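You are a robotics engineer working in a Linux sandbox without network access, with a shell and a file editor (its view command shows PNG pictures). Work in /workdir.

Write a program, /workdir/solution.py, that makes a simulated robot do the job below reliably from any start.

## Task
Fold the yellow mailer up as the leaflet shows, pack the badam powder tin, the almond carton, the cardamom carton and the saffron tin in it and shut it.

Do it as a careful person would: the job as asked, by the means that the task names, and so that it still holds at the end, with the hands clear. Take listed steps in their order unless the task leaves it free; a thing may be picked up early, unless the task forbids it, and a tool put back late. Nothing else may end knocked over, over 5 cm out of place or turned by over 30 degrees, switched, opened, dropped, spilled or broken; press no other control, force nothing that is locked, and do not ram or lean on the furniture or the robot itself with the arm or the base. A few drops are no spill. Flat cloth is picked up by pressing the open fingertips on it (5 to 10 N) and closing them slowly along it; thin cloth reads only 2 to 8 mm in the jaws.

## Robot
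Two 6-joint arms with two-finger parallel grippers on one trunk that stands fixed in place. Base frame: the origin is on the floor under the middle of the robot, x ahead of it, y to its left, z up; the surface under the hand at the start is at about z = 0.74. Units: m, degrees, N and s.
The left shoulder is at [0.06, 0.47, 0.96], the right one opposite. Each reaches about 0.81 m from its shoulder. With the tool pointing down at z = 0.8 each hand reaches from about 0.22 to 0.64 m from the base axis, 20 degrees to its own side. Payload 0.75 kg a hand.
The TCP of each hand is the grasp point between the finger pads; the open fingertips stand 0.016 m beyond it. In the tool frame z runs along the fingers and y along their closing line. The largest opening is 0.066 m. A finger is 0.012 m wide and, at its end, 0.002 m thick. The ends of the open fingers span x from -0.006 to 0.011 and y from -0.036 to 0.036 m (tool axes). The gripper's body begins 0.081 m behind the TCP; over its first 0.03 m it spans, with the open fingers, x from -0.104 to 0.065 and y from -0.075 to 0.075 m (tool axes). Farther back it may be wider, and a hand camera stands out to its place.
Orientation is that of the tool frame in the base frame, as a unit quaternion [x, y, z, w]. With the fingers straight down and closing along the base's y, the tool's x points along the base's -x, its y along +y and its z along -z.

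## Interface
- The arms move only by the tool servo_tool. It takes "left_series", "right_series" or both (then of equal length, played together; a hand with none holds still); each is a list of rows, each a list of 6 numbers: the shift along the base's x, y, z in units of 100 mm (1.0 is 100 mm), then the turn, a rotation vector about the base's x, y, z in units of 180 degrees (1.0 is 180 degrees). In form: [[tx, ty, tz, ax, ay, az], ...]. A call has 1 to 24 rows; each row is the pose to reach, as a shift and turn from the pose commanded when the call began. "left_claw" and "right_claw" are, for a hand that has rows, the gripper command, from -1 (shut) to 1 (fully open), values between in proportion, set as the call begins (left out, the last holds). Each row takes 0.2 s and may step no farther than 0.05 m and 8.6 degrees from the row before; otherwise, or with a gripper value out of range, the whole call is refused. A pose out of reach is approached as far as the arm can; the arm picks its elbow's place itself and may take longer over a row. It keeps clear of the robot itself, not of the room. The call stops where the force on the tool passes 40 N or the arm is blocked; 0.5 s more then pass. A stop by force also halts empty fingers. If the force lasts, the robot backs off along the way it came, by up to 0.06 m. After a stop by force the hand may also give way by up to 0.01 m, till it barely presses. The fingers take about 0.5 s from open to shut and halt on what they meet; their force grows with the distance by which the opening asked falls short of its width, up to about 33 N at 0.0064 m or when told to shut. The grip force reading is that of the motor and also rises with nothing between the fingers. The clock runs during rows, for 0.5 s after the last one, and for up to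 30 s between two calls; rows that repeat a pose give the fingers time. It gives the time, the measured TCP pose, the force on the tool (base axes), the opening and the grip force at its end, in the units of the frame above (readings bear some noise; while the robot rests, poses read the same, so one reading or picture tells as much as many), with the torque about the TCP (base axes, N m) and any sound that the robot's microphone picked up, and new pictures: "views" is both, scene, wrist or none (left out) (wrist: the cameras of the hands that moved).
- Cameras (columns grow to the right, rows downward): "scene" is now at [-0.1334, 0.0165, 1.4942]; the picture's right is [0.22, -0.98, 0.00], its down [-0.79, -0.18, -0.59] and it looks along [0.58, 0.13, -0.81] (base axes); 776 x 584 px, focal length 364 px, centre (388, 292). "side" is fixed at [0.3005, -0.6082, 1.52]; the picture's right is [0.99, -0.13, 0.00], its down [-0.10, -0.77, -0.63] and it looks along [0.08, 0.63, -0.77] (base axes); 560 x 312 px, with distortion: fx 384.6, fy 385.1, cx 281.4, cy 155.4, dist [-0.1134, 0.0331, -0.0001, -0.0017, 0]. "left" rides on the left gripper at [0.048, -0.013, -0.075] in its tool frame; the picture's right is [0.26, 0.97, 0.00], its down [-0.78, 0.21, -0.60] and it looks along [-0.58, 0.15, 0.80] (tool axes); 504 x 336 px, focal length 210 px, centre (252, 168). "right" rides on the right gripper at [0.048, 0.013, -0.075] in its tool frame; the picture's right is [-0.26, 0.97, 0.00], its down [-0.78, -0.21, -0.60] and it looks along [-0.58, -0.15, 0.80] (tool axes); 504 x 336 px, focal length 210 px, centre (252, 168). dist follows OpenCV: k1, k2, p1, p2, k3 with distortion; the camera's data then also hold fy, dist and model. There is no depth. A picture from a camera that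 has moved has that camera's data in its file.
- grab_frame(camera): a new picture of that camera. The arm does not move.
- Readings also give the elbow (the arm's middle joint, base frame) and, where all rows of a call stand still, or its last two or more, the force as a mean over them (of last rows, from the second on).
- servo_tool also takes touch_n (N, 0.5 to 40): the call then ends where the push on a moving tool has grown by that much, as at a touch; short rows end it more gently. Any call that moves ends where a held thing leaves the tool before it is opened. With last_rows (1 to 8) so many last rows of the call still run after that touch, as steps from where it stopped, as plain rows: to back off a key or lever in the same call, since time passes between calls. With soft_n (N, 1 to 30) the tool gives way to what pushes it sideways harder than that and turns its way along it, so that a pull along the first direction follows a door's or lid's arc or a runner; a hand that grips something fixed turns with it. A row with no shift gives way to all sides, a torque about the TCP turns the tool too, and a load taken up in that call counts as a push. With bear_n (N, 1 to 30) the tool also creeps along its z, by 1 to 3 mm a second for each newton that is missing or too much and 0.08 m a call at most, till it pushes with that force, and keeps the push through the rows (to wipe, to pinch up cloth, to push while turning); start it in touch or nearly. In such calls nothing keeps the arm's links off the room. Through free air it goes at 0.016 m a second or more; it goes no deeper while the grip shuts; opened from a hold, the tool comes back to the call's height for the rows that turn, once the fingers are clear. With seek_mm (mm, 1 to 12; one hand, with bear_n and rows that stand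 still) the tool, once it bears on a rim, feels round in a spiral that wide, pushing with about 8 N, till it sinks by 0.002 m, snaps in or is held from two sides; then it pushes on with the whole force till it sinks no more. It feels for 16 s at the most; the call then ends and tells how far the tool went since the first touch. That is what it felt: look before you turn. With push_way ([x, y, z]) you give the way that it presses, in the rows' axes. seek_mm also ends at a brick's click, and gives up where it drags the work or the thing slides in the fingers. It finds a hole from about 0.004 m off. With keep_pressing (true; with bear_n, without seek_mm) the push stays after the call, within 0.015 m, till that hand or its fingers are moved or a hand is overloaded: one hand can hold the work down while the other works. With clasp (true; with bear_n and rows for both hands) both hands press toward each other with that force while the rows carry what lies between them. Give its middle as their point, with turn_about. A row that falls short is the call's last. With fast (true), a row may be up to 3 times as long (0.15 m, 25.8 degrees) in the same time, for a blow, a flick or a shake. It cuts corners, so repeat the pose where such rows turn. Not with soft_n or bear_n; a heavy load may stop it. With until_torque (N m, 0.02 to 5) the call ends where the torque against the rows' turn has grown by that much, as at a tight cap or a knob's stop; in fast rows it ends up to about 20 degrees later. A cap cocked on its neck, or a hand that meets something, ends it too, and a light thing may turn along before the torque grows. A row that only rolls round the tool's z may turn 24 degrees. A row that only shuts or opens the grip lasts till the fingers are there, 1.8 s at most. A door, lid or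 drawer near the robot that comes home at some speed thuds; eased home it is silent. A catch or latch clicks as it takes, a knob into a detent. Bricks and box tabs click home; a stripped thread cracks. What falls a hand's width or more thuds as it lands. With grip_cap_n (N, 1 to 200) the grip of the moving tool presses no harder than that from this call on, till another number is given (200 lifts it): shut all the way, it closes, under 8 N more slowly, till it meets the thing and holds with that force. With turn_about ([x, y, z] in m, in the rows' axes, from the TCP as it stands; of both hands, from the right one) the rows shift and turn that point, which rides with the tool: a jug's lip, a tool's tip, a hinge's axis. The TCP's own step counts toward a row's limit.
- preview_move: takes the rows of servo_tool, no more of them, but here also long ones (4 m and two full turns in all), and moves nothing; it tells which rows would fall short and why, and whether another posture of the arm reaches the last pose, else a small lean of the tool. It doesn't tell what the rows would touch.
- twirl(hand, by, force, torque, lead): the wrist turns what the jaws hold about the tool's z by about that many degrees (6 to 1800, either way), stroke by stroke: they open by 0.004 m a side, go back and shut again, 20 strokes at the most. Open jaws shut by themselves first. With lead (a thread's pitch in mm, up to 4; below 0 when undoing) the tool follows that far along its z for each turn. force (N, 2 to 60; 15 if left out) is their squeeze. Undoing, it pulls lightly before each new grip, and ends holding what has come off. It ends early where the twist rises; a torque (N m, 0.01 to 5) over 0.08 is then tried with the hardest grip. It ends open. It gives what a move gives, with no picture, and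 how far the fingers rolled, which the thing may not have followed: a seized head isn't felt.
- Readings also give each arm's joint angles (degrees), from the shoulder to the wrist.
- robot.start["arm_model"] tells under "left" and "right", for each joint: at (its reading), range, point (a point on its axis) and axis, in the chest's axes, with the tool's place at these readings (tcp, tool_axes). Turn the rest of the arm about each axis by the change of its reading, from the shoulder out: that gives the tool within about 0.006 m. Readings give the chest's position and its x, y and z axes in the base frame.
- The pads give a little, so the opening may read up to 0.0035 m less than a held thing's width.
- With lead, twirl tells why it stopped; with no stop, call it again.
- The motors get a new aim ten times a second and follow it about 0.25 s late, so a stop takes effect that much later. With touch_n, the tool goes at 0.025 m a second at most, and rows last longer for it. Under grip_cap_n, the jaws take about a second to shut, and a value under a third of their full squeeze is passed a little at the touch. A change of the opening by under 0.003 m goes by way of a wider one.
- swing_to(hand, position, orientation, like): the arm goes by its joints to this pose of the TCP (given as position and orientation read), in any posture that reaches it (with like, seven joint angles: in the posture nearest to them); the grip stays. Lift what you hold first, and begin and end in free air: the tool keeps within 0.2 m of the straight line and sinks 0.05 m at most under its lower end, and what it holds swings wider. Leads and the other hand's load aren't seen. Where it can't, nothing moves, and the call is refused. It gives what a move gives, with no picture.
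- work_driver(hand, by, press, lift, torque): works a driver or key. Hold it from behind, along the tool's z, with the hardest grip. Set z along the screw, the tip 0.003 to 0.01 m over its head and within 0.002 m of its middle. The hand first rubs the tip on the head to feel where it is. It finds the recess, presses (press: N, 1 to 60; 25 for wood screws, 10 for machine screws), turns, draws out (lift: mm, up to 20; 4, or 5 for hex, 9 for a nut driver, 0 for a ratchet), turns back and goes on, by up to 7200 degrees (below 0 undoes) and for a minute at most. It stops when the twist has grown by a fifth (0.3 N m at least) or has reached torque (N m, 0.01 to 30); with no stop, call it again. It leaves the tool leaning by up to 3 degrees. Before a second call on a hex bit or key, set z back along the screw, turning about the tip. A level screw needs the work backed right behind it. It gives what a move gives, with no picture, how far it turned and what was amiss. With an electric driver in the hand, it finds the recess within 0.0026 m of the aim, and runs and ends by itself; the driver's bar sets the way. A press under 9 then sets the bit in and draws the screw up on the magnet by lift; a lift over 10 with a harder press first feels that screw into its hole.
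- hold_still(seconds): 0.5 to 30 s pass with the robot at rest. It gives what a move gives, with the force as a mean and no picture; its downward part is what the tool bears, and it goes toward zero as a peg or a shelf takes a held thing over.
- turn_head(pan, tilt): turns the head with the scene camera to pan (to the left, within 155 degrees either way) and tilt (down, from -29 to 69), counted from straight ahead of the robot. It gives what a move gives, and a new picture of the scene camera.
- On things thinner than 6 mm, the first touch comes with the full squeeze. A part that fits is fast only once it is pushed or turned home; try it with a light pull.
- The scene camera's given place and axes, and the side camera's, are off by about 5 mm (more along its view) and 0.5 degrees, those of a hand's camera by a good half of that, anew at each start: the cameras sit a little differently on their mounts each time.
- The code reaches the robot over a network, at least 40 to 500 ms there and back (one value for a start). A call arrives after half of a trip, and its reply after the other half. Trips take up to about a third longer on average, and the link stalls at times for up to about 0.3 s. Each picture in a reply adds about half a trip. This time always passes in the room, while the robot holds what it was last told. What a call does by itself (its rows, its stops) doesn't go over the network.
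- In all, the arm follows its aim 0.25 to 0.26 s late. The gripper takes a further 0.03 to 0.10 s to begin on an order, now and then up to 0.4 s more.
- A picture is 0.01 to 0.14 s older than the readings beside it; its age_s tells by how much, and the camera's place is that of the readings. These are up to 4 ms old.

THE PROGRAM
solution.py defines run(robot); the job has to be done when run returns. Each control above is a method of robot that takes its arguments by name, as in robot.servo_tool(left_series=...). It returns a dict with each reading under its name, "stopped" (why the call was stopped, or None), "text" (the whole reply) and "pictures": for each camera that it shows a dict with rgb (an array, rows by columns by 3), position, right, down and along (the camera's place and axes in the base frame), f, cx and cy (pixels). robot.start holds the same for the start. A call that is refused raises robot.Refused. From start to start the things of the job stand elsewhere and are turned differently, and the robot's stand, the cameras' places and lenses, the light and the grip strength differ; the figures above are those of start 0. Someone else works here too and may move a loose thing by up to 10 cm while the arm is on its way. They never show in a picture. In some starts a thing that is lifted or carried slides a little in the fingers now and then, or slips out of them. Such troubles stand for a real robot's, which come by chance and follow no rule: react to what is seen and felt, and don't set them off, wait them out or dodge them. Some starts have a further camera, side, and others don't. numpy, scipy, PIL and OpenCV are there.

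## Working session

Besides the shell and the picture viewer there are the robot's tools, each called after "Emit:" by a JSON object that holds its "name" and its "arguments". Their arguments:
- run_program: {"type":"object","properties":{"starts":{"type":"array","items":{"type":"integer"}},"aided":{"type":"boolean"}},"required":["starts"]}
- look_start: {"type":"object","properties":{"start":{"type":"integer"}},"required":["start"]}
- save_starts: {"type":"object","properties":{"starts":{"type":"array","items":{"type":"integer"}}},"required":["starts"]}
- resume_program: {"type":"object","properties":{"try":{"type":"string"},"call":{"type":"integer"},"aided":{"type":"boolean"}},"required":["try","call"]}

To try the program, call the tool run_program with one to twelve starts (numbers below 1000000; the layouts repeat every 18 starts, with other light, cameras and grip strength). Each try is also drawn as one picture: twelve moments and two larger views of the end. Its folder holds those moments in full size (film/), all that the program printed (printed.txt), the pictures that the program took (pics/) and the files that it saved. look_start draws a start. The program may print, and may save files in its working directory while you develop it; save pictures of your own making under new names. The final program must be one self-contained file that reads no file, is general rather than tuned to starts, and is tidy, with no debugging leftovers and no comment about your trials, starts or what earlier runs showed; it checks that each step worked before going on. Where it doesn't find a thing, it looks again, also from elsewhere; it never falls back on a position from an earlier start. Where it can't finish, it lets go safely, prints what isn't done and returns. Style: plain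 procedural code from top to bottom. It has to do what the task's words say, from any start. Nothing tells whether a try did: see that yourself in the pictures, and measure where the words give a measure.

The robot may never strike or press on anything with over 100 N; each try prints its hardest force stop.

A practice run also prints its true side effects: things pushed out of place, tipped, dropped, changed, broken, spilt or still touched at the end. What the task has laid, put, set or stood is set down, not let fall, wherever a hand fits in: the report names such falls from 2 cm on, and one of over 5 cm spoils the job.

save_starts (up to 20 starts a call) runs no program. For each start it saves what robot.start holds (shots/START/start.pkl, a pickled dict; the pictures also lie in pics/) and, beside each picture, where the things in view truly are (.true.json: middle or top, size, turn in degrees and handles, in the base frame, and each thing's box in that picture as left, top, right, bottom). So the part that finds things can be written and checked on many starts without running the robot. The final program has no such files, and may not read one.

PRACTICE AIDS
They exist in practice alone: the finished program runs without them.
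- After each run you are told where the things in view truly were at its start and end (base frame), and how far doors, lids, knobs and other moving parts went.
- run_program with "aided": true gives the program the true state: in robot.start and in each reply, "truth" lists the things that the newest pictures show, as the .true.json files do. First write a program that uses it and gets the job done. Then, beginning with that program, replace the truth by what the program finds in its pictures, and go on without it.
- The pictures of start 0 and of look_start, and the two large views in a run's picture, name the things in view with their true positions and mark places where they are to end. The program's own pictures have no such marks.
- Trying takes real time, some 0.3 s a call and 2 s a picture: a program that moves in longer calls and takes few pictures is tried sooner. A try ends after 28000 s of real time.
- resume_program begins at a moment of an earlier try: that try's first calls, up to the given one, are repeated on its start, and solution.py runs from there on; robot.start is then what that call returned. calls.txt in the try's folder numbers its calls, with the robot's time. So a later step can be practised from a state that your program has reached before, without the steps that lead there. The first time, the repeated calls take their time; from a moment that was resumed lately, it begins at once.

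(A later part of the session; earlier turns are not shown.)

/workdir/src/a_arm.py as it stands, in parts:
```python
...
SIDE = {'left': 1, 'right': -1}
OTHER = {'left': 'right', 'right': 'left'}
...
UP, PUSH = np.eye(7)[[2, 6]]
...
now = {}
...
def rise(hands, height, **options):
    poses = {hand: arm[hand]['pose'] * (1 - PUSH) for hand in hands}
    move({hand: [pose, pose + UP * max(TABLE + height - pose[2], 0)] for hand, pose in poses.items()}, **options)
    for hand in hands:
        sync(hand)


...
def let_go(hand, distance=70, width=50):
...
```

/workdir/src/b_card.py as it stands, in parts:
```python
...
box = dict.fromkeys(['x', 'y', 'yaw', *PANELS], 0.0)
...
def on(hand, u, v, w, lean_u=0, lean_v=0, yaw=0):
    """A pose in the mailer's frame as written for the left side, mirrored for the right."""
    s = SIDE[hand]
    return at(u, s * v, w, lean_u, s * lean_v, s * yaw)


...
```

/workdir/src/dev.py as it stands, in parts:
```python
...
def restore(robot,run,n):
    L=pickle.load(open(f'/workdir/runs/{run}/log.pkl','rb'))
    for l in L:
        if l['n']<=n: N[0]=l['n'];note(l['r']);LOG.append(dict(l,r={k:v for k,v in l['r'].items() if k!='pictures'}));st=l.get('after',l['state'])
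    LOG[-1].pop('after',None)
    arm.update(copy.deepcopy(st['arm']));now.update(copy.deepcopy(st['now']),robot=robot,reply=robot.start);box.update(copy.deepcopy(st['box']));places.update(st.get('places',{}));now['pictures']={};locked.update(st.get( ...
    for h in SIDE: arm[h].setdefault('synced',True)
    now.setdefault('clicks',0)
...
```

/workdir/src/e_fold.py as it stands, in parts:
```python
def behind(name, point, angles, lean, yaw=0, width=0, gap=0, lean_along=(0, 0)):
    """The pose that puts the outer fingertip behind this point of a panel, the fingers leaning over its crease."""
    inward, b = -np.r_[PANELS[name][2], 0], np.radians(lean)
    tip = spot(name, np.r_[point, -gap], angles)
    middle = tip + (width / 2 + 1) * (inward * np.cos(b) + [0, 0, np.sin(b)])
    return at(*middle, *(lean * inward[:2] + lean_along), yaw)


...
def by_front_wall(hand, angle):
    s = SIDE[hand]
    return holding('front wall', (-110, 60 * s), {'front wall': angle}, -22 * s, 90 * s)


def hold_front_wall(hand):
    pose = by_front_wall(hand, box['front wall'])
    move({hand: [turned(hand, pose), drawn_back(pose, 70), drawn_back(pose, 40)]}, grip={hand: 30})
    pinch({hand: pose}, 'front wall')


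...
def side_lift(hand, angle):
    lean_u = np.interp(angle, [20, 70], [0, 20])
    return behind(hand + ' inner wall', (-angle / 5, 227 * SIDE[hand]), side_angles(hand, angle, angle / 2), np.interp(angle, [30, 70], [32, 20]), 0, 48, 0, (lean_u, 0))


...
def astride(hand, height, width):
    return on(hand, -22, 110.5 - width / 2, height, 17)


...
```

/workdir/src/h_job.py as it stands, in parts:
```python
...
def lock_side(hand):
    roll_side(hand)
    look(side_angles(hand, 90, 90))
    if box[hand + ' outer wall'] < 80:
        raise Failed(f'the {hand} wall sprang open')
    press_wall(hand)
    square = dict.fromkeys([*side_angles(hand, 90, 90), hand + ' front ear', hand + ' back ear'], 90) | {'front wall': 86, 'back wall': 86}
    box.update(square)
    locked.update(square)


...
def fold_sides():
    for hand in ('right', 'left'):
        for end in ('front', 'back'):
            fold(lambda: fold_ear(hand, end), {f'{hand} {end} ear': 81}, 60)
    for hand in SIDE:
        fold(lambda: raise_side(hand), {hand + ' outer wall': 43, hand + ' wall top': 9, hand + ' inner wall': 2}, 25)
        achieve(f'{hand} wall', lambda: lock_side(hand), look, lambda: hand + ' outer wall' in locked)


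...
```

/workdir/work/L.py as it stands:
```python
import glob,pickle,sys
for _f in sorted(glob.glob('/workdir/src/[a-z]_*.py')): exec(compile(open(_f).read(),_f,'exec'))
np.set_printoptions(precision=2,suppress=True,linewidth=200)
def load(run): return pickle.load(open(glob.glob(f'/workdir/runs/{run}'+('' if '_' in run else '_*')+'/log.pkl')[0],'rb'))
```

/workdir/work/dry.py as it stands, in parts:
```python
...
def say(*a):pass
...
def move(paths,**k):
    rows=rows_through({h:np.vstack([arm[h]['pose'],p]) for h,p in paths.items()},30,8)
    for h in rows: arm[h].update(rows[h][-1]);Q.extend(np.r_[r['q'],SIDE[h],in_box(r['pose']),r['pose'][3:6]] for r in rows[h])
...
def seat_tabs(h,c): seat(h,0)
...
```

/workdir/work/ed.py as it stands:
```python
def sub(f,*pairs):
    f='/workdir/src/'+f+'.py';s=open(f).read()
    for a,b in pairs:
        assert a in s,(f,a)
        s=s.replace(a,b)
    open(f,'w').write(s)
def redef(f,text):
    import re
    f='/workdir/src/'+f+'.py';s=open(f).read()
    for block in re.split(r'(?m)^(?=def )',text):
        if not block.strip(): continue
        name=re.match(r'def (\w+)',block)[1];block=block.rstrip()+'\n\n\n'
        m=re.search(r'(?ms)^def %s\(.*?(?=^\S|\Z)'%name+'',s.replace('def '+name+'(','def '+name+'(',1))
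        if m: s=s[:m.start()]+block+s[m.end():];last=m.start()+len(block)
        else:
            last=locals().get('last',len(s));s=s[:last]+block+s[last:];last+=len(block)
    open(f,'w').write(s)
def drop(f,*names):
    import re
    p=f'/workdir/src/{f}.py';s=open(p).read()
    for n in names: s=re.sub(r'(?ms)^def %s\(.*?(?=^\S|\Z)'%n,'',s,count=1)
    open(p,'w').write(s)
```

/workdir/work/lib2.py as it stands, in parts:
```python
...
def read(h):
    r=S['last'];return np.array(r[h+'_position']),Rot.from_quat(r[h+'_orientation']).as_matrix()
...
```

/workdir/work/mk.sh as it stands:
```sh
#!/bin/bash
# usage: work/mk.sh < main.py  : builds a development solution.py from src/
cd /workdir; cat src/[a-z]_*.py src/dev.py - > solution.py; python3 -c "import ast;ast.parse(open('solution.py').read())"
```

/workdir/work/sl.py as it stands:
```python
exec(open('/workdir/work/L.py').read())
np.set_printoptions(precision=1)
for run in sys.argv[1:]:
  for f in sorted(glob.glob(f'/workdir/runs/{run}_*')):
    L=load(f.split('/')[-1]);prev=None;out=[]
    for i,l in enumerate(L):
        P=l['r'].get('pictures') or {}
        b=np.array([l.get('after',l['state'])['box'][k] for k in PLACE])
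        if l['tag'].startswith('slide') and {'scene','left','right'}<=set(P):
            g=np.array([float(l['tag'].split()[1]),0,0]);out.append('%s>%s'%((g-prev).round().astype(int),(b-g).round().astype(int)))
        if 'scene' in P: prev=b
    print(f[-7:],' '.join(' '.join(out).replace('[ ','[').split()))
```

Emit:
{"name": "run_program", "arguments": {"starts": [109,110,112,115,116,117], "aided": true}}

```text
start 109: the program ran to its end; ended at 1009 s after 343 calls; force stops 2, the hardest at 45 N; side effects: none; picture: runs/073_start109/film.png
truly, at the start (base frame, m): yellow mailer middle [0.33, -0.029, 0.741], turned -90.0 degrees; badam powder tin middle [0.447, 0.238, 0.753], turned -17.0 degrees; yellow mailer inside top [0.334, -0.029, 0.743], turned -90.0 degrees; almond carton middle [0.295, 0.334, 0.75], turned -36.0 degrees; cardamom carton middle [0.445, -0.321, 0.749], turned 63.0 degrees; saffron tin middle [0.508, -0.227, 0.748], turned -90.0 degrees; yellow mailer left outer wall middle [0.331, 0.111, 0.741], turned to 0.0 degrees (shut 90.0, open 0.0); yellow mailer left wall top middle [0.331, 0.146, 0.741], turned to 0.0 degrees (shut 90.0, open 0.0); yellow mailer left inner wall middle [0.331, 0.18, 0.741], turned to 0.0 degrees (shut 90.0, open 0.0); yellow mailer left back ear middle [0.428, 0.105, 0.741], turned to 0.0 degrees (shut 90.0, open 0.0); yellow mailer right outer wall middle [0.33, -0.169, 0.741], turned to 0.0 degrees (shut 90.0, open 0.0); yellow mailer left front ear middle [0.234, 0.106, 0.741], turned to -0.0 degrees (shut 90.0, open 0.0); yellow mailer right wall top middle [0.33, -0.204, 0.741], turned to 0.0 degrees (shut 90.0, open 0.0); yellow mailer right front ear middle [0.233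, -0.164, 0.741], turned to -0.0 degrees (shut 90.0, open 0.0); yellow mailer right inner wall middle [0.33, -0.238, 0.741], turned to 0.0 degrees (shut 90.0, open 0.0); yellow mailer right back ear middle [0.427, -0.164, 0.741], turned to 0.0 degrees (shut 90.0, open 0.0)
truly, at the end (base frame, m): yellow mailer middle [0.444, -0.005, 0.741], turned -93.0 degrees; badam powder tin middle [0.44, 0.276, 0.753], turned 22.0 degrees; yellow mailer inside top [0.448, -0.005, 0.743], turned -93.0 degrees; almond carton middle [0.295, 0.334, 0.75], turned -36.0 degrees; cardamom carton middle [0.441, -0.333, 0.749], turned 0.0 degrees; saffron tin middle [0.541, -0.27, 0.748], turned -89.0 degrees; yellow mailer left wall top middle [0.451, 0.144, 0.793], turned to 46.4 degrees (shut 90.0, open 0.0); yellow mailer right lid wing middle [0.51, -0.129, 0.871], turned to -0.1 degrees (shut 90.0, open 0.0); yellow mailer left inner wall middle [0.45, 0.114, 0.807], turned to 63.0 degrees (shut 90.0, open 0.0); yellow mailer left lid wing middle [0.521, 0.112, 0.871], turned to 1.4 degrees (shut 90.0, open 0.0); yellow mailer right inner wall middle [0.433, -0.214, 0.742], turned to 0.2 degrees (shut 90.0, open 0.0); yellow mailer right wall top middle [0.435, -0.179, 0.742], turned to 0.8 degrees (shut 90.0, open 0.0); yellow mailer left outer wall middle [0.45, 0.124, 0.766], turned to 49.8 degrees (shut 90.0, open 0.0); yellow mailer right front ear middle [0.4, -0.112, 0.773], turned to 82.5 degrees (shut 90.0, open 0.0); yellow mailer right back ear middle [0.478, -0.118, 0.774], turned to 78.1 degrees (shut 90.0, open 0.0); yellow mailer left front ear middle [0.411, 0.104, 0.773], turned to 85.2 degrees (shut 90.0, open 0.0)
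truly, parts that move: yellow mailer left outer wall turns from 90 (shut) to 0 (open) degrees: 0 at the start, -0.1 to 93.6 on the way, 49.8 at the end; yellow mailer left wall top turns from 90 (shut) to 0 (open) degrees: 0 at the start, -0.7 to 88.5 on the way, 46.4 at the end; yellow mailer left inner wall turns from 90 (shut) to 0 (open) degrees: 0 at the start, 0 to 111.1 on the way, 63 at the end; yellow mailer left back ear turns from 90 (shut) to 0 (open) degrees: 0 at the start, -19.8 to 132.5 on the way, 83.5 at the end; yellow mailer right outer wall turns from 90 (shut) to 0 (open) degrees: 0 at the start, 0 to 2.7 on the way, 0 at the end; yellow mailer left front ear turns from 90 (shut) to 0 (open) degrees: -0 at the start, -27.9 to 140.6 on the way, 85.2 at the end; yellow mailer right wall top turns from 90 (shut) to 0 (open) degrees: 0 at the start, 0 to 1.3 on the way, 0.8 at the end; yellow mailer right front ear turns from 90 (shut) to 0 (open) degrees: -0 at the start, -27.9 to 140.8 on the way, 82.5 at the end

start 110: the program ran to its end; ended at 999 s after 339 calls; force stops 2, the hardest at 52 N; side effects: none; picture: runs/073_start110/film.png
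truly, at the start (base frame, m): yellow mailer middle [0.313, 0.024, 0.741], turned -116.0 degrees; badam powder tin middle [0.323, 0.341, 0.753], turned 56.0 degrees; yellow mailer inside top [0.316, 0.023, 0.743], turned -116.0 degrees; almond carton middle [0.505, 0.246, 0.75], turned -76.0 degrees; cardamom carton middle [0.485, -0.278, 0.749], turned -93.0 degrees; saffron tin middle [0.407, -0.273, 0.748], turned -165.0 degrees; yellow mailer right lid wing middle [0.437, -0.17, 0.741], turned to 0.0 degrees (shut 90.0, open 0.0); yellow mailer right back ear middle [0.341, -0.139, 0.741], turned to 0.0 degrees (shut 90.0, open 0.0); yellow mailer left wall top middle [0.389, 0.182, 0.741], turned to 0.0 degrees (shut 90.0, open 0.0); yellow mailer left outer wall middle [0.374, 0.15, 0.741], turned to 0.0 degrees (shut 90.0, open 0.0); yellow mailer left inner wall middle [0.404, 0.213, 0.741], turned to 0.0 degrees (shut 90.0, open 0.0); yellow mailer left front ear middle [0.285, 0.188, 0.741], turned to -0.0 degrees (shut 90.0, open 0.0); yellow mailer left back ear middle [0.459, 0.103, 0.741], turned to 0.0 degrees (shut 90.0, open 0.0); yellow mailer lid middle [0.488, -0.061, 0.741], turned to -0.0 degrees (shut 90.0, open 0.0); yellow mailer back wall middle [0.401, -0.019, 0.741], turned to -0.0 degrees (shut 90.0, open 0.0); yellow mailer right outer wall middle [0.252, -0.102, 0.741], turned to 0.0 degrees (shut 90.0, open 0.0)
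truly, at the end (base frame, m): yellow mailer middle [0.438, 0.011, 0.741], turned -88.0 degrees; badam powder tin middle [0.323, 0.341, 0.753], turned 56.0 degrees; yellow mailer inside top [0.442, 0.011, 0.743], turned -88.0 degrees; almond carton middle [0.507, 0.294, 0.75], turned 2.0 degrees; cardamom carton middle [0.502, -0.289, 0.749], turned -92.0 degrees; saffron tin middle [0.356, -0.274, 0.748], turned -165.0 degrees; yellow mailer left wall top middle [0.434, 0.161, 0.793], turned to 35.1 degrees (shut 90.0, open 0.0); yellow mailer left inner wall middle [0.434, 0.133, 0.809], turned to 71.0 degrees (shut 90.0, open 0.0); yellow mailer left lid wing middle [0.51, 0.134, 0.871], turned to 1.5 degrees (shut 90.0, open 0.0); yellow mailer right lid wing middle [0.518, -0.107, 0.871], turned to -1.1 degrees (shut 90.0, open 0.0); yellow mailer right inner wall middle [0.444, -0.198, 0.742], turned to 0.1 degrees (shut 90.0, open 0.0); yellow mailer left outer wall middle [0.434, 0.14, 0.766], turned to 49.6 degrees (shut 90.0, open 0.0); yellow mailer right wall top middle [0.443, -0.164, 0.742], turned to 0.8 degrees (shut 90.0, open 0.0); yellow mailer right front ear middle [0.403, -0.099, 0.773], turned to 82.5 degrees (shut 90.0, open 0.0); yellow mailer left front ear middle [0.397, 0.117, 0.773], turned to 85.7 degrees (shut 90.0, open 0.0); yellow mailer right back ear middle [0.482, -0.099, 0.774], turned to 76.9 degrees (shut 90.0, open 0.0)
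truly, parts that move: yellow mailer right lid wing turns from 90 (shut) to 0 (open) degrees: 0 at the start, -3.9 to 0.3 on the way, -1.1 at the end; yellow mailer right back ear turns from 90 (shut) to 0 (open) degrees: 0 at the start, -6.7 to 130.7 on the way, 76.9 at the end; yellow mailer left wall top turns from 90 (shut) to 0 (open) degrees: 0 at the start, -0.9 to 67.2 on the way, 35.1 at the end; yellow mailer left outer wall turns from 90 (shut) to 0 (open) degrees: 0 at the start, -2.1 to 94.2 on the way, 49.6 at the end; yellow mailer left inner wall turns from 90 (shut) to 0 (open) degrees: 0 at the start, 0 to 119.3 on the way, 71 at the end; yellow mailer left front ear turns from 90 (shut) to 0 (open) degrees: -0 at the start, -32 to 141 on the way, 85.7 at the end; yellow mailer left back ear turns from 90 (shut) to 0 (open) degrees: 0 at the start, -16.5 to 132.5 on the way, 82.3 at the end; yellow mailer lid turns from 90 (shut) to 0 (open) degrees: -0 at the start, -0.6 to 4.6 on the way, 2.5 at the end

start 112: the program ran to its end; ended at 1046 s after 385 calls; force stops 2, the hardest at 46 N; side effects: none; picture: runs/073_start112/film.png
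truly, at the start (base frame, m): yellow mailer middle [0.303, 0.01, 0.741], turned -88.0 degrees; badam powder tin middle [0.39, 0.343, 0.753], turned -42.0 degrees; yellow mailer inside top [0.307, 0.011, 0.743], turned -88.0 degrees; almond carton middle [0.543, 0.243, 0.75], turned 58.0 degrees; cardamom carton middle [0.411, -0.322, 0.749], turned 91.0 degrees; saffron tin middle [0.254, -0.285, 0.748], turned 116.0 degrees; yellow mailer left back ear middle [0.394, 0.149, 0.741], turned to 0.0 degrees (shut 90.0, open 0.0); yellow mailer left outer wall middle [0.298, 0.15, 0.741], turned to 0.0 degrees (shut 90.0, open 0.0); yellow mailer left wall top middle [0.296, 0.185, 0.741], turned to 0.0 degrees (shut 90.0, open 0.0); yellow mailer left inner wall middle [0.295, 0.22, 0.741], turned to 0.0 degrees (shut 90.0, open 0.0); yellow mailer left lid wing middle [0.494, 0.138, 0.741], turned to 0.0 degrees (shut 90.0, open 0.0); yellow mailer right outer wall middle [0.308, -0.129, 0.741], turned to 0.0 degrees (shut 90.0, open 0.0); yellow mailer right wall top middle [0.309, -0.164, 0.741], turned to 0.0 degrees (shut 90.0, open 0.0); yellow mailer back wall middle [0.401, 0.014, 0.741], turned to -0.0 degrees (shut 90.0, open 0.0); yellow mailer right inner wall middle [0.31, -0.199, 0.741], turned to 0.0 degrees (shut 90.0, open 0.0); yellow mailer right back ear middle [0.404, -0.121, 0.741], turned to 0.0 degrees (shut 90.0, open 0.0)
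truly, at the end (base frame, m): yellow mailer middle [0.458, -0.005, 0.741], turned -87.0 degrees; badam powder tin middle [0.39, 0.343, 0.753], turned -42.0 degrees; yellow mailer inside top [0.462, -0.005, 0.743], turned -87.0 degrees; almond carton middle [0.546, 0.271, 0.75], turned 134.0 degrees; cardamom carton middle [0.406, -0.331, 0.749], turned 179.0 degrees; saffron tin middle [0.254, -0.285, 0.748], turned 116.0 degrees; yellow mailer left inner wall middle [0.448, 0.195, 0.777], turned to 4.2 degrees (shut 90.0, open 0.0); yellow mailer right wall top middle [0.466, -0.153, 0.794], turned to 34.5 degrees (shut 90.0, open 0.0); yellow mailer right inner wall middle [0.465, -0.125, 0.81], turned to 70.5 degrees (shut 90.0, open 0.0); yellow mailer right lid wing middle [0.54, -0.121, 0.871], turned to -0.6 degrees (shut 90.0, open 0.0); yellow mailer left lid wing middle [0.527, 0.119, 0.871], turned to 1.2 degrees (shut 90.0, open 0.0); yellow mailer left wall top middle [0.449, 0.168, 0.757], turned to 19.4 degrees (shut 90.0, open 0.0); yellow mailer right outer wall middle [0.465, -0.133, 0.766], turned to 50.8 degrees (shut 90.0, open 0.0); yellow mailer left front ear middle [0.414, 0.105, 0.773], turned to 76.1 degrees (shut 90.0, open 0.0); yellow mailer left outer wall middle [0.451, 0.134, 0.748], turned to 12.7 degrees (shut 90.0, open 0.0); yellow mailer left back ear middle [0.492, 0.109, 0.774], turned to 76.0 degrees (shut 90.0, open 0.0)
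truly, parts that move: yellow mailer left back ear turns from 90 (shut) to 0 (open) degrees: 0 at the start, -20.2 to 131.4 on the way, 76 at the end; yellow mailer left outer wall turns from 90 (shut) to 0 (open) degrees: 0 at the start, -2.5 to 93.3 on the way, 12.7 at the end; yellow mailer left wall top turns from 90 (shut) to 0 (open) degrees: 0 at the start, -0.8 to 47.1 on the way, 19.4 at the end; yellow mailer left inner wall turns from 90 (shut) to 0 (open) degrees: 0 at the start, 0 to 19.6 on the way, 4.2 at the end; yellow mailer left lid wing turns from 90 (shut) to 0 (open) degrees: 0 at the start, 0 to 3.1 on the way, 1.2 at the end; yellow mailer right outer wall turns from 90 (shut) to 0 (open) degrees: 0 at the start, -1.9 to 90.5 on the way, 50.8 at the end; yellow mailer right wall top turns from 90 (shut) to 0 (open) degrees: 0 at the start, 0 to 68.5 on the way, 34.5 at the end; yellow mailer back wall turns from 90 (shut) to 0 (open) degrees: -0 at the start, -0 to 100.7 on the way, 88.6 at the end

start 115: the program ran to its end; ended at 924 s after 301 calls; force stops 2, the hardest at 48 N; side effects: none; picture: runs/073_start115/film.png
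truly, at the start (base frame, m): yellow mailer middle [0.313, -0.042, 0.741], turned -104.0 degrees; badam powder tin middle [0.368, 0.327, 0.753], turned 16.0 degrees; yellow mailer inside top [0.317, -0.043, 0.743], turned -104.0 degrees; almond carton middle [0.535, 0.247, 0.75], turned -34.0 degrees; cardamom carton middle [0.494, -0.319, 0.749], turned -54.0 degrees; saffron tin middle [0.28, -0.326, 0.748], turned 71.0 degrees; yellow mailer right back ear middle [0.375, -0.196, 0.741], turned to 0.0 degrees (shut 90.0, open 0.0); yellow mailer right wall top middle [0.271, -0.211, 0.741], turned to 0.0 degrees (shut 90.0, open 0.0); yellow mailer right outer wall middle [0.279, -0.178, 0.741], turned to 0.0 degrees (shut 90.0, open 0.0); yellow mailer right inner wall middle [0.263, -0.245, 0.741], turned to 0.0 degrees (shut 90.0, open 0.0); yellow mailer right lid wing middle [0.474, -0.206, 0.741], turned to 0.0 degrees (shut 90.0, open 0.0); yellow mailer back wall middle [0.408, -0.065, 0.741], turned to -0.0 degrees (shut 90.0, open 0.0); yellow mailer left front ear middle [0.252, 0.112, 0.741], turned to -0.0 degrees (shut 90.0, open 0.0); yellow mailer left outer wall middle [0.347, 0.094, 0.741], turned to 0.0 degrees (shut 90.0, open 0.0); yellow mailer left wall top middle [0.355, 0.128, 0.741], turned to 0.0 degrees (shut 90.0, open 0.0); yellow mailer lid middle [0.502, -0.089, 0.741], turned to -0.0 degrees (shut 90.0, open 0.0)
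truly, at the end (base frame, m): yellow mailer middle [0.451, -0.001, 0.741], turned -91.0 degrees; badam powder tin middle [0.368, 0.327, 0.753], turned 16.0 degrees; yellow mailer inside top [0.455, -0.001, 0.743], turned -91.0 degrees; almond carton middle [0.52, 0.279, 0.75], turned -43.0 degrees; cardamom carton middle [0.494, -0.319, 0.749], turned -54.0 degrees; saffron tin middle [0.28, -0.326, 0.748], turned 71.0 degrees; yellow mailer left wall top middle [0.454, 0.148, 0.793], turned to 43.0 degrees (shut 90.0, open 0.0); yellow mailer right lid wing middle [0.525, -0.123, 0.871], turned to -1.0 degrees (shut 90.0, open 0.0); yellow mailer left inner wall middle [0.454, 0.119, 0.808], turned to 65.8 degrees (shut 90.0, open 0.0); yellow mailer left lid wing middle [0.529, 0.118, 0.871], turned to 1.5 degrees (shut 90.0, open 0.0); yellow mailer right inner wall middle [0.446, -0.21, 0.742], turned to 0.1 degrees (shut 90.0, open 0.0); yellow mailer right wall top middle [0.447, -0.176, 0.742], turned to 0.7 degrees (shut 90.0, open 0.0); yellow mailer left outer wall middle [0.454, 0.128, 0.766], turned to 49.9 degrees (shut 90.0, open 0.0); yellow mailer right front ear middle [0.411, -0.109, 0.772], turned to 82.6 degrees (shut 90.0, open 0.0); yellow mailer right back ear middle [0.488, -0.113, 0.774], turned to 78.6 degrees (shut 90.0, open 0.0); yellow mailer left front ear middle [0.416, 0.107, 0.772], turned to 86.3 degrees (shut 90.0, open 0.0)
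truly, parts that move: yellow mailer right back ear turns from 90 (shut) to 0 (open) degrees: 0 at the start, -7.8 to 133.4 on the way, 78.6 at the end; yellow mailer right wall top turns from 90 (shut) to 0 (open) degrees: 0 at the start, 0 to 1.3 on the way, 0.7 at the end; yellow mailer right outer wall turns from 90 (shut) to 0 (open) degrees: 0 at the start, 0 to 3.2 on the way, 0.1 at the end; yellow mailer right inner wall turns from 90 (shut) to 0 (open) degrees: 0 at the start, -0.1 to 0.2 on the way, 0.1 at the end; yellow mailer right lid wing turns from 90 (shut) to 0 (open) degrees: 0 at the start, -6.7 to 0.3 on the way, -1 at the end; yellow mailer back wall turns from 90 (shut) to 0 (open) degrees: -0 at the start, -0 to 100.8 on the way, 85.1 at the end; yellow mailer left front ear turns from 90 (shut) to 0 (open) degrees: -0 at the start, -36.8 to 140.4 on the way, 86.3 at the end; yellow mailer left outer wall turns from 90 (shut) to 0 (open) degrees: 0 at the start, -2.9 to 92.9 on the way, 49.9 at the end

start 116: the program ran to its end; ended at 989 s after 326 calls; force stops 2, the hardest at 42 N; side effects: none; picture: runs/073_start116/film.png
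truly, at the start (base frame, m): yellow mailer middle [0.35, 0.03, 0.741], turned -64.0 degrees; badam powder tin middle [0.306, 0.319, 0.753], turned -25.0 degrees; yellow mailer inside top [0.353, 0.032, 0.743], turned -64.0 degrees; almond carton middle [0.435, 0.316, 0.75], turned -34.0 degrees; cardamom carton middle [0.294, -0.233, 0.749], turned 90.0 degrees; saffron tin middle [0.635, -0.343, 0.748], turned -105.0 degrees; yellow mailer right front ear middle [0.321, -0.134, 0.741], turned to -0.0 degrees (shut 90.0, open 0.0); yellow mailer left back ear middle [0.378, 0.193, 0.741], turned to 0.0 degrees (shut 90.0, open 0.0); yellow mailer right outer wall middle [0.411, -0.096, 0.741], turned to 0.0 degrees (shut 90.0, open 0.0); yellow mailer right wall top middle [0.426, -0.128, 0.741], turned to 0.0 degrees (shut 90.0, open 0.0); yellow mailer left outer wall middle [0.289, 0.156, 0.741], turned to 0.0 degrees (shut 90.0, open 0.0); yellow mailer front wall middle [0.262, -0.013, 0.741], turned to 0.0 degrees (shut 90.0, open 0.0); yellow mailer right inner wall middle [0.441, -0.158, 0.741], turned to 0.0 degrees (shut 90.0, open 0.0); yellow mailer left wall top middle [0.274, 0.187, 0.741], turned to 0.0 degrees (shut 90.0, open 0.0); yellow mailer back wall middle [0.438, 0.073, 0.741], turned to -0.0 degrees (shut 90.0, open 0.0); yellow mailer left lid wing middle [0.474, 0.224, 0.741], turned to 0.0 degrees (shut 90.0, open 0.0)
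truly, at the end (base frame, m): yellow mailer middle [0.453, -0.01, 0.741], turned -94.0 degrees; badam powder tin middle [0.306, 0.319, 0.753], turned -25.0 degrees; yellow mailer inside top [0.457, -0.01, 0.743], turned -94.0 degrees; almond carton middle [0.433, 0.327, 0.75], turned 1.0 degrees; cardamom carton middle [0.307, -0.288, 0.749], turned -179.0 degrees; saffron tin middle [0.635, -0.343, 0.748], turned -105.0 degrees; yellow mailer left wall top middle [0.464, 0.138, 0.793], turned to 39.3 degrees (shut 90.0, open 0.0); yellow mailer right lid wing middle [0.515, -0.135, 0.871], turned to -0.5 degrees (shut 90.0, open 0.0); yellow mailer left inner wall middle [0.461, 0.11, 0.809], turned to 68.0 degrees (shut 90.0, open 0.0); yellow mailer left lid wing middle [0.532, 0.105, 0.871], turned to 1.5 degrees (shut 90.0, open 0.0); yellow mailer right inner wall middle [0.437, -0.219, 0.742], turned to 0.1 degrees (shut 90.0, open 0.0); yellow mailer right wall top middle [0.44, -0.184, 0.742], turned to 0.8 degrees (shut 90.0, open 0.0); yellow mailer left outer wall middle [0.462, 0.118, 0.766], turned to 50.1 degrees (shut 90.0, open 0.0); yellow mailer right front ear middle [0.407, -0.115, 0.772], turned to 83.1 degrees (shut 90.0, open 0.0); yellow mailer right back ear middle [0.483, -0.123, 0.774], turned to 78.2 degrees (shut 90.0, open 0.0); yellow mailer left front ear middle [0.423, 0.1, 0.772], turned to 86.1 degrees (shut 90.0, open 0.0)
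truly, parts that move: yellow mailer right front ear turns from 90 (shut) to 0 (open) degrees: -0 at the start, -35.2 to 140.7 on the way, 83.1 at the end; yellow mailer left back ear turns from 90 (shut) to 0 (open) degrees: 0 at the start, -22 to 133.1 on the way, 84.1 at the end; yellow mailer right outer wall turns from 90 (shut) to 0 (open) degrees: 0 at the start, 0 to 2.8 on the way, 0 at the end; yellow mailer right wall top turns from 90 (shut) to 0 (open) degrees: 0 at the start, 0 to 1.3 on the way, 0.8 at the end; yellow mailer left outer wall turns from 90 (shut) to 0 (open) degrees: 0 at the start, -2.1 to 93 on the way, 50.1 at the end; yellow mailer front wall turns from 90 (shut) to 0 (open) degrees: 0 at the start, 0 to 148.7 on the way, 88.7 at the end; yellow mailer right inner wall turns from 90 (shut) to 0 (open) degrees: 0 at the start, 0 to 0.2 on the way, 0.1 at the end; yellow mailer left wall top turns from 90 (shut) to 0 (open) degrees: 0 at the start, -0.7 to 69.5 on the way, 39.3 at the end

start 117: the program ran to its end; ended at 1005 s after 323 calls; force stops 2, the hardest at 46 N; side effects: none; picture: runs/073_start117/film.png
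truly, at the start (base frame, m): yellow mailer middle [0.303, -0.085, 0.741], turned -73.0 degrees; badam powder tin middle [0.275, 0.242, 0.753], turned 80.0 degrees; yellow mailer inside top [0.307, -0.084, 0.743], turned -73.0 degrees; almond carton middle [0.499, 0.194, 0.75], turned 113.0 degrees; cardamom carton middle [0.51, -0.418, 0.749], turned 3.0 degrees; saffron tin middle [0.336, -0.393, 0.748], turned -109.0 degrees; yellow mailer right inner wall middle [0.366, -0.285, 0.741], turned to 0.0 degrees (shut 90.0, open 0.0); yellow mailer right wall top middle [0.355, -0.252, 0.741], turned to 0.0 degrees (shut 90.0, open 0.0); yellow mailer right outer wall middle [0.345, -0.219, 0.741], turned to 0.0 degrees (shut 90.0, open 0.0); yellow mailer right front ear middle [0.251, -0.243, 0.741], turned to -0.0 degrees (shut 90.0, open 0.0); yellow mailer right back ear middle [0.436, -0.185, 0.741], turned to 0.0 degrees (shut 90.0, open 0.0); yellow mailer left back ear middle [0.355, 0.072, 0.741], turned to 0.0 degrees (shut 90.0, open 0.0); yellow mailer left outer wall middle [0.261, 0.048, 0.741], turned to 0.0 degrees (shut 90.0, open 0.0); yellow mailer back wall middle [0.397, -0.056, 0.741], turned to -0.0 degrees (shut 90.0, open 0.0); yellow mailer left wall top middle [0.25, 0.082, 0.741], turned to 0.0 degrees (shut 90.0, open 0.0); yellow mailer left lid wing middle [0.454, 0.089, 0.741], turned to 0.0 degrees (shut 90.0, open 0.0)
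truly, at the end (base frame, m): yellow mailer middle [0.446, 0.002, 0.741], turned -91.0 degrees; badam powder tin middle [0.294, 0.281, 0.753], turned 80.0 degrees; yellow mailer inside top [0.45, 0.002, 0.743], turned -91.0 degrees; almond carton middle [0.562, 0.276, 0.75], turned -179.0 degrees; cardamom carton middle [0.51, -0.418, 0.749], turned 3.0 degrees; saffron tin middle [0.336, -0.393, 0.748], turned -109.0 degrees; yellow mailer left wall top middle [0.45, 0.154, 0.791], turned to 46.6 degrees (shut 90.0, open 0.0); yellow mailer right lid wing middle [0.519, -0.12, 0.871], turned to -0.4 degrees (shut 90.0, open 0.0); yellow mailer left inner wall middle [0.449, 0.124, 0.805], turned to 66.6 degrees (shut 90.0, open 0.0); yellow mailer left lid wing middle [0.523, 0.121, 0.871], turned to 1.4 degrees (shut 90.0, open 0.0); yellow mailer right inner wall middle [0.442, -0.207, 0.742], turned to 0.3 degrees (shut 90.0, open 0.0); yellow mailer right wall top middle [0.443, -0.173, 0.742], turned to 0.7 degrees (shut 90.0, open 0.0); yellow mailer left outer wall middle [0.449, 0.132, 0.764], turned to 46.5 degrees (shut 90.0, open 0.0); yellow mailer right front ear middle [0.406, -0.105, 0.773], turned to 83.1 degrees (shut 90.0, open 0.0); yellow mailer right back ear middle [0.484, -0.109, 0.774], turned to 79.2 degrees (shut 90.0, open 0.0); yellow mailer left front ear middle [0.411, 0.11, 0.773], turned to 85.2 degrees (shut 90.0, open 0.0)
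truly, parts that move: yellow mailer right inner wall turns from 90 (shut) to 0 (open) degrees: 0 at the start, -0.1 to 0.4 on the way, 0.3 at the end; yellow mailer right wall top turns from 90 (shut) to 0 (open) degrees: 0 at the start, 0 to 1.3 on the way, 0.7 at the end; yellow mailer right outer wall turns from 90 (shut) to 0 (open) degrees: 0 at the start, 0 to 2.8 on the way, 0 at the end; yellow mailer right front ear turns from 90 (shut) to 0 (open) degrees: -0 at the start, -31.4 to 140.5 on the way, 83.1 at the end; yellow mailer right back ear turns from 90 (shut) to 0 (open) degrees: 0 at the start, -7.7 to 134.3 on the way, 79.2 at the end; yellow mailer left back ear turns from 90 (shut) to 0 (open) degrees: 0 at the start, -20.9 to 130.5 on the way, 82.2 at the end; yellow mailer left outer wall turns from 90 (shut) to 0 (open) degrees: 0 at the start, -2.1 to 93.2 on the way, 46.5 at the end; yellow mailer back wall turns from 90 (shut) to 0 (open) degrees: -0 at the start, -0 to 100.6 on the way, 85.4 at the end
```

```bash
cd /workdir; for s in 109 110 115 117; do echo == $s; sed -n '/MARK.*left wall/,/LOOK/p' runs/073_start$s/out.txt | cut -c1-130 | grep -v "left the tool"| sed -n '3,11p'; done; echo == 112; sed -n '/MARK.*left wall/,$p' runs/073_start112/out.txt | cut -c1-150 | sed -n '3,9p;16,18p'; python3 work/sl.py 073 | cut -d'>' -f3-
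```

```text
== 109
256 upright fw:92 y:1 | r off -1 1 1 F19 w2.4 
259 back lbe:88 llw:2 l:5 | l off 0 1 0 F18 w0.0 
262 level bw:86 lbe:92 lfe:89 liw:12 low:71 lwt:87 x:435 | l off 1 -3 8 F20 w54.3 
264 41 lbe:102 liw:18 low:78 lwt:82 yaw:-2 | l off 3 -5 24 F37 w42.5 
265 STOP stopped in row 4 (left hand): the force on the tool passed its limit at 42 N (the readings
265 stopped in row 4 (left hand): the force on the tool passed its limit a lbe:98 x:437 y:-1 
276 LOOK q0.82 e[-0.3 -0.6 -0.2] lfe 70/84,lwt 9/46; fw:88 lbe:82 lfe:84 liw:8 low:36 lwt:46 y:-3 
MARK 276 left wall
280 front wall bw:82 | r off -1 1 -1 F10 w2.3 
== 110
248 upright fw:91 y:6 | r off -2 2 -1 F15 w2.8 
252 back lbe:88 llw:3 | l off 0 1 0 F16 w0.2 
255 level bw:85 lbe:95 lfe:90 liw:18 low:90 lwt:65 | l off 2 2 3 F15 w53.2 
257 41 liw:56 | l off 2 -1 6 F16 w41.4 
258 37 bw:82 lbe:93 liw:81 lwt:63 | l off 1 -1 2 F8 w37.9 
260 28 lbe:89 liw:95 low:89 lwt:61 | l off 1 0 2 F5 w28.9 
261 20 liw:104 | l off 1 -1 -2 F18 w20.2 
265 tab v101.7 z3.7 g2 liw:119 low:90 yaw:1 | l off -2 1 -3 F4 w9.1 
266 tab v101.5 z3.7 g3  | l off 0 1 0 F8 w9.2 
== 115
210 upright fw:92 | r off -1 1 1 F19 w2.3 
214 back lbe:88 llw:4 l:2 | l off 2 0 1 F16 w0.0 
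217 level bw:85 lbe:91 lfe:90 liw:18 llw:1 low:90 lwt:66 | l off 3 2 3 F16 w54.0 
219 41 liw:52 lwt:72 | l off 3 0 3 F18 w41.7 
221 37 bw:83 lbe:89 liw:69 low:88 y:1 | l off 3 2 5 F9 w37.4 
222 28 lbe:92 liw:76 low:90 lwt:77 | l off 4 0 6 F9 w28.2 
223 20 liw:84 | l off 4 0 3 F19 w23.7 
227 tab v101.8 z3.1 g4 lbe:90 liw:113 lwt:67 x:442 | l off 1 1 2 F11 w9.1 
228 tab v101.8 z3.0 g4  | l off 1 2 3 F13 w9.3 
== 117
235 upright fw:92 y:8 | r off 0 2 0 F17 w2.3 
239 back lbe:88 llw:4 l:4 | l off 0 1 0 F19 w0.1 
242 level bw:85 lbe:91 lfe:89 liw:14 llw:2 low:68 lwt:86 | l off 1 -2 8 F20 w53.5 
244 41 lbe:106 liw:19 low:78 lwt:82 | l off 3 -5 25 F37 w42.3 
245 STOP stopped in row 4 (left hand): the force on the tool passed its limit at 46 N (the readings
245 stopped in row 4 (left hand): the force on the tool passed its limit a lbe:102 x:438 y:6 
256 LOOK q0.84 e[-0.3  0.4  0.1] lwt 9/46; fw:88 lbe:81 lfe:83 liw:9 low:36 lwt:46 y:4 
MARK 256 left wall
260 front wall bw:82 x:440 | r off 0 1 0 F9 w2.1 
== 112
224 upright bw:76 fw:91 | r off -1 3 1 F15 w2.5 
224 the left hand cannot reach [570. 171. 923.  -8. -40.  90.   0.]  
233 LOOK q0.91 e[ 0.   0.1 -0.1] ; fw:88 lfe:84 
MARK 233 left wall
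237 front wall x:452 | r off 0 2 0 F13 w2.3 
238 upright fw:91 | r off 0 2 0 F14 w2.5 
242 back lbe:88 llw:3 l:4 | l off 1 1 0 F20 w0.0 
255 tab v225.1 z61.1 g3  | l off 0 0 2 F11 w2.8 
256 tab v225.1 z61.1 g3  | l off 0 0 2 F8 w2.8 
257 tab v225.1 z61.1 g3  | l off 0 0 3 F11 w2.8 
[-2 1 1] [-80 -5 1]>[0 1 0] [76 -1 1]>[1 1 0]
[-4 1 1] [-77 -4 1]>[1 0 0] [78 2 1]>[0 0 0]
[-2 0 0] [-77 -1 1]>[2 -1 0] [74 2 1]>[5 -1 0]
[-1 -2 -1] [-79 2 2]>[1 1 0] [78 2 2]>[2 0 0]
[-2 -1 0] [-75 1 1]>[0 -1 0] [76 4 1]>[1 0 0]
[0 -1 0] [-79 0 1]>[1 2 0] [75 0 1]>[2 1 0]
```

```bash
cd /workdir && cat > /tmp/e.py <<'E'
exec(open('work/ed.py').read())
redef('e_fold','''
def side_roll(hand, outer, top, inner, lean, width, gap=0):
    """The pose with the inner fingertip on the back of the inner wall."""
    return behind(hand + ' inner wall', (-22, 221 * SIDE[hand]), side_angles(hand, outer, top, inner), lean, 0, -width - 4, gap, (17, 0))

def side_angles(hand, *angles):
    return dict(zip((hand + ' outer wall', hand + ' wall top', hand + ' inner wall'), angles))

def roll_side(hand):
    """Crease the wall's top under one finger, push the wall up with the other and lead the inner wall down inside."""
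    other, first, clicks = OTHER[hand], side_roll(hand, 32, 5, 5, 40, 62, 10), now['clicks'] + 2
    hold_front_wall(other)
    move({other: [by_front_wall(other, angle) + 7 * PUSH for angle in (box['front wall'], 89)]}, step=3, swing=2.5)
    say('upright', other)
    move({hand: [on(hand, -20, 260, 150, 5, -25), first + 40 * UP, first]}, grip={hand: 62})
    for step in ((46, 15, 10, 46, 62), (55, 45, 13, 52, 62), (62, 70, 13, 48, 62), (65, 88, 13, 36, 62), (66, 98, 14, 28, 60), (78, 88, 13, 22, 54), (89, 80, 13, 14, 53), (88, 94, 22, 5, 49)):
        move({hand: side_roll(hand, *step)}, step=6, swing=4, grip={hand: step[-1]})
        say(step[:3], hand)
    for height, width in ((44, 41), (29, 37), (25, 28), (27, 20)):
        move({hand: astride(hand, height, width)}, step=5, grip={hand: width})
        say(width, hand)
    move({hand: astride(hand, 30, 12)}, step=5, grip={hand: 0})
    seat_tabs(hand, clicks)
    let_go(other, 50, 30)
    rise(SIDE, 120)
''')
sub('e_fold',("side_angles(hand, angle, angle / 2)","side_angles(hand, angle, angle / 2, angle / 2)"))
sub('h_job',("side_angles(hand, 90, 90)","side_angles(hand, 90, 90, 90)"),("{hand + ' outer wall': 43, hand + ' wall top': 9, hand + ' inner wall': 2}","side_angles(hand, 43, 9, 2)"))
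E
python3 /tmp/e.py; python3 work/dry.py roll; grep "MARK.*left wall" runs/073_start110/out.txt | head -1
work/mk.sh <<'E'
def main(robot):
    restore(robot,'073_start110',243);lock_side('left')
E
```

```text
roll [ 81. 124.   9.  63. 139.] 0 [] [  1. -22. 113.  52.  18. -32.   1.]
MARK 243 left wall
```

Emit:
{"name": "resume_program", "arguments": {"try": "073_start110", "call": 243, "aided": true}}

```text
start 110: the program ran to its end; ended at 846 s after 39 calls; force stops 0; side effects: none; picture: runs/074_start110/film.png
truly, at the start (base frame, m): yellow mailer middle [0.313, 0.024, 0.741], turned -116.0 degrees; badam powder tin middle [0.323, 0.341, 0.753], turned 56.0 degrees; yellow mailer inside top [0.316, 0.023, 0.743], turned -116.0 degrees; almond carton middle [0.505, 0.246, 0.75], turned -76.0 degrees; cardamom carton middle [0.485, -0.278, 0.749], turned -93.0 degrees; saffron tin middle [0.407, -0.273, 0.748], turned -165.0 degrees; yellow mailer right lid wing middle [0.437, -0.17, 0.741], turned to 0.0 degrees (shut 90.0, open 0.0); yellow mailer right back ear middle [0.341, -0.139, 0.741], turned to 0.0 degrees (shut 90.0, open 0.0); yellow mailer left wall top middle [0.389, 0.182, 0.741], turned to 0.0 degrees (shut 90.0, open 0.0); yellow mailer left outer wall middle [0.374, 0.15, 0.741], turned to 0.0 degrees (shut 90.0, open 0.0); yellow mailer left inner wall middle [0.404, 0.213, 0.741], turned to 0.0 degrees (shut 90.0, open 0.0); yellow mailer left front ear middle [0.285, 0.188, 0.741], turned to -0.0 degrees (shut 90.0, open 0.0); yellow mailer left back ear middle [0.459, 0.103, 0.741], turned to 0.0 degrees (shut 90.0, open 0.0); yellow mailer lid middle [0.488, -0.061, 0.741], turned to -0.0 degrees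 (shut 90.0, open 0.0); yellow mailer back wall middle [0.401, -0.019, 0.741], turned to -0.0 degrees (shut 90.0, open 0.0); yellow mailer right outer wall middle [0.252, -0.102, 0.741], turned to 0.0 degrees (shut 90.0, open 0.0)
truly, at the end (base frame, m): yellow mailer middle [0.433, 0.007, 0.741], turned -89.0 degrees; badam powder tin middle [0.323, 0.341, 0.753], turned 56.0 degrees; yellow mailer inside top [0.437, 0.007, 0.743], turned -89.0 degrees; almond carton middle [0.507, 0.294, 0.75], turned 2.0 degrees; cardamom carton middle [0.502, -0.289, 0.749], turned -92.0 degrees; saffron tin middle [0.356, -0.274, 0.748], turned -165.0 degrees; yellow mailer left wall top middle [0.43, 0.157, 0.793], turned to 29.9 degrees (shut 90.0, open 0.0); yellow mailer left inner wall middle [0.43, 0.13, 0.811], turned to 72.3 degrees (shut 90.0, open 0.0); yellow mailer left lid wing middle [0.511, 0.13, 0.87], turned to 0.1 degrees (shut 90.0, open 0.0); yellow mailer right lid wing middle [0.517, -0.111, 0.87], turned to -1.2 degrees (shut 90.0, open 0.0); yellow mailer right inner wall middle [0.438, -0.202, 0.743], turned to 0.1 degrees (shut 90.0, open 0.0); yellow mailer left outer wall middle [0.43, 0.136, 0.766], turned to 49.6 degrees (shut 90.0, open 0.0); yellow mailer right wall top middle [0.438, -0.168, 0.742], turned to 0.9 degrees (shut 90.0, open 0.0); yellow mailer right front ear middle [0.398, -0.102, 0.773], turned to 82.6 degrees (shut 90.0, open 0.0); yellow mailer left back ear middle [0.471, 0.118, 0.775], turned to 81.1 degrees (shut 90.0, open 0.0); yellow mailer left front ear middle [0.393, 0.113, 0.773], turned to 85.7 degrees (shut 90.0, open 0.0)
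truly, parts that move: yellow mailer right lid wing turns from 90 (shut) to 0 (open) degrees: 0 at the start, -3.9 to 0.3 on the way, -1.2 at the end; yellow mailer right back ear turns from 90 (shut) to 0 (open) degrees: 0 at the start, -6.7 to 130.7 on the way, 77 at the end; yellow mailer left wall top turns from 90 (shut) to 0 (open) degrees: 0 at the start, -0.9 to 57.7 on the way, 29.9 at the end; yellow mailer left outer wall turns from 90 (shut) to 0 (open) degrees: 0 at the start, -2.1 to 94.2 on the way, 49.6 at the end; yellow mailer left inner wall turns from 90 (shut) to 0 (open) degrees: 0 at the start, 0 to 121.3 on the way, 72.3 at the end; yellow mailer left front ear turns from 90 (shut) to 0 (open) degrees: -0 at the start, -32 to 141 on the way, 85.7 at the end; yellow mailer left back ear turns from 90 (shut) to 0 (open) degrees: 0 at the start, -16.5 to 132.5 on the way, 81.1 at the end; yellow mailer lid turns from 90 (shut) to 0 (open) degrees: -0 at the start, -0.6 to 3.1 on the way, 1.7 at the end
```

```bash
cd /workdir; cut -c1-140 $(ls -d runs/* | tail -1)/out.txt | grep -v "left the tool" | tail -n +2
```

```text
248 upright fw:87 | r off -2 3 0 F15 w2.6 
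250 (46, 15, 10) lfe:86 low:54 | l off 0 0 -1 F8 w61.4 
251 (55, 45, 13) lbe:85 lfe:88 low:77 | l off 1 0 -1 F10 w61.4 
252 (62, 70, 13) lbe:92 lfe:90 liw:8 low:90 lwt:19 | l off 2 1 0 F15 w61.4 
253 (65, 88, 13) lbe:98 liw:11 lwt:54 | l off 2 1 5 F7 w61.5 
254 (66, 98, 14) lfe:94 liw:33 | l off 3 0 8 F19 w60.3 
255 (78, 88, 13) lfe:90 liw:35 | l off 5 1 5 F15 w54.3 
256 (89, 80, 13) liw:38 | l off 4 0 3 F15 w53.1 
257 (88, 94, 22) lbe:94 liw:75 lwt:40 | l off 3 -1 6 F14 w49.2 
258 41 lbe:92 liw:83 | l off 3 0 6 F14 w41.4 
259 37 bw:78 liw:96 lwt:37 | l off 5 -2 13 F15 w38.5 
260 28 liw:105 lwt:35 | l off 5 -4 15 F17 w32.8 
261 20 fw:89 lbe:89 liw:110 | l off 5 -5 13 F7 w28.0 
265 tab v88.5 z6.6 g3 liw:118 lwt:49 | l off 4 -2 8 F11 w14.9 
266 tab v94.5 z5.1 g2 liw:121 lwt:51 | l off 1 -1 3 F7 w14.1 
267 tab v95.7 z4.8 g1 lwt:53 | l off 0 -1 1 F6 w14.0 
269 tab v96.5 z4.7 g1  | l off -1 -1 -2 F6 w13.6 
270 tab v97.6 z4.5 g1  | l off 0 -1 -1 F7 w13.6 
271 tab v98.6 z4.3 g1 lwt:55 | l off -1 0 -1 F6 w13.6 
272 tab v100.9 z4.0 g3 lwt:58 | l off -1 0 -1 F16 w10.3 
282 LOOK q0.82 e[0.5 0.8 0.6] lfe 67/86,lbe 43/81,lwt 90/30,liw 90/72; lbe:81 lfe:86 liw:72 low:50 lwt:30 x:433 
ERR the left wall sprang open
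```

```bash
cd /workdir && python3 - <<'E'
exec(open('work/ed.py').read())
sub('e_fold',("((46, 15, 10, 46, 62), (55, 45, 13, 52, 62), (62, 70, 13, 48, 62), (65, 88, 13, 36, 62), (66, 98, 14, 28, 60),","((46, 10, 3, 40, 62), (68, 13, 6, 40, 62), (89, 20, 10, 40, 62), (89, 42, 13, 38, 62), (80, 65, 13, 35, 62), (72, 82, 13, 30, 62), (65, 100, 14, 26, 62),"))
E
work/mk.sh <<'E'
def main(robot):
    restore(robot,'073_start110',243);lock_side('left')
E
cat > work/o.sh <<'E'
#!/bin/bash
cd /workdir; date; cut -c1-${2:-130} $(ls -d runs/* | tail -1)/out.txt | grep -v "left the tool" | sed -n "${1:-1,\$}p"
E
chmod +x work/o.sh
```

```text
(no output)
```

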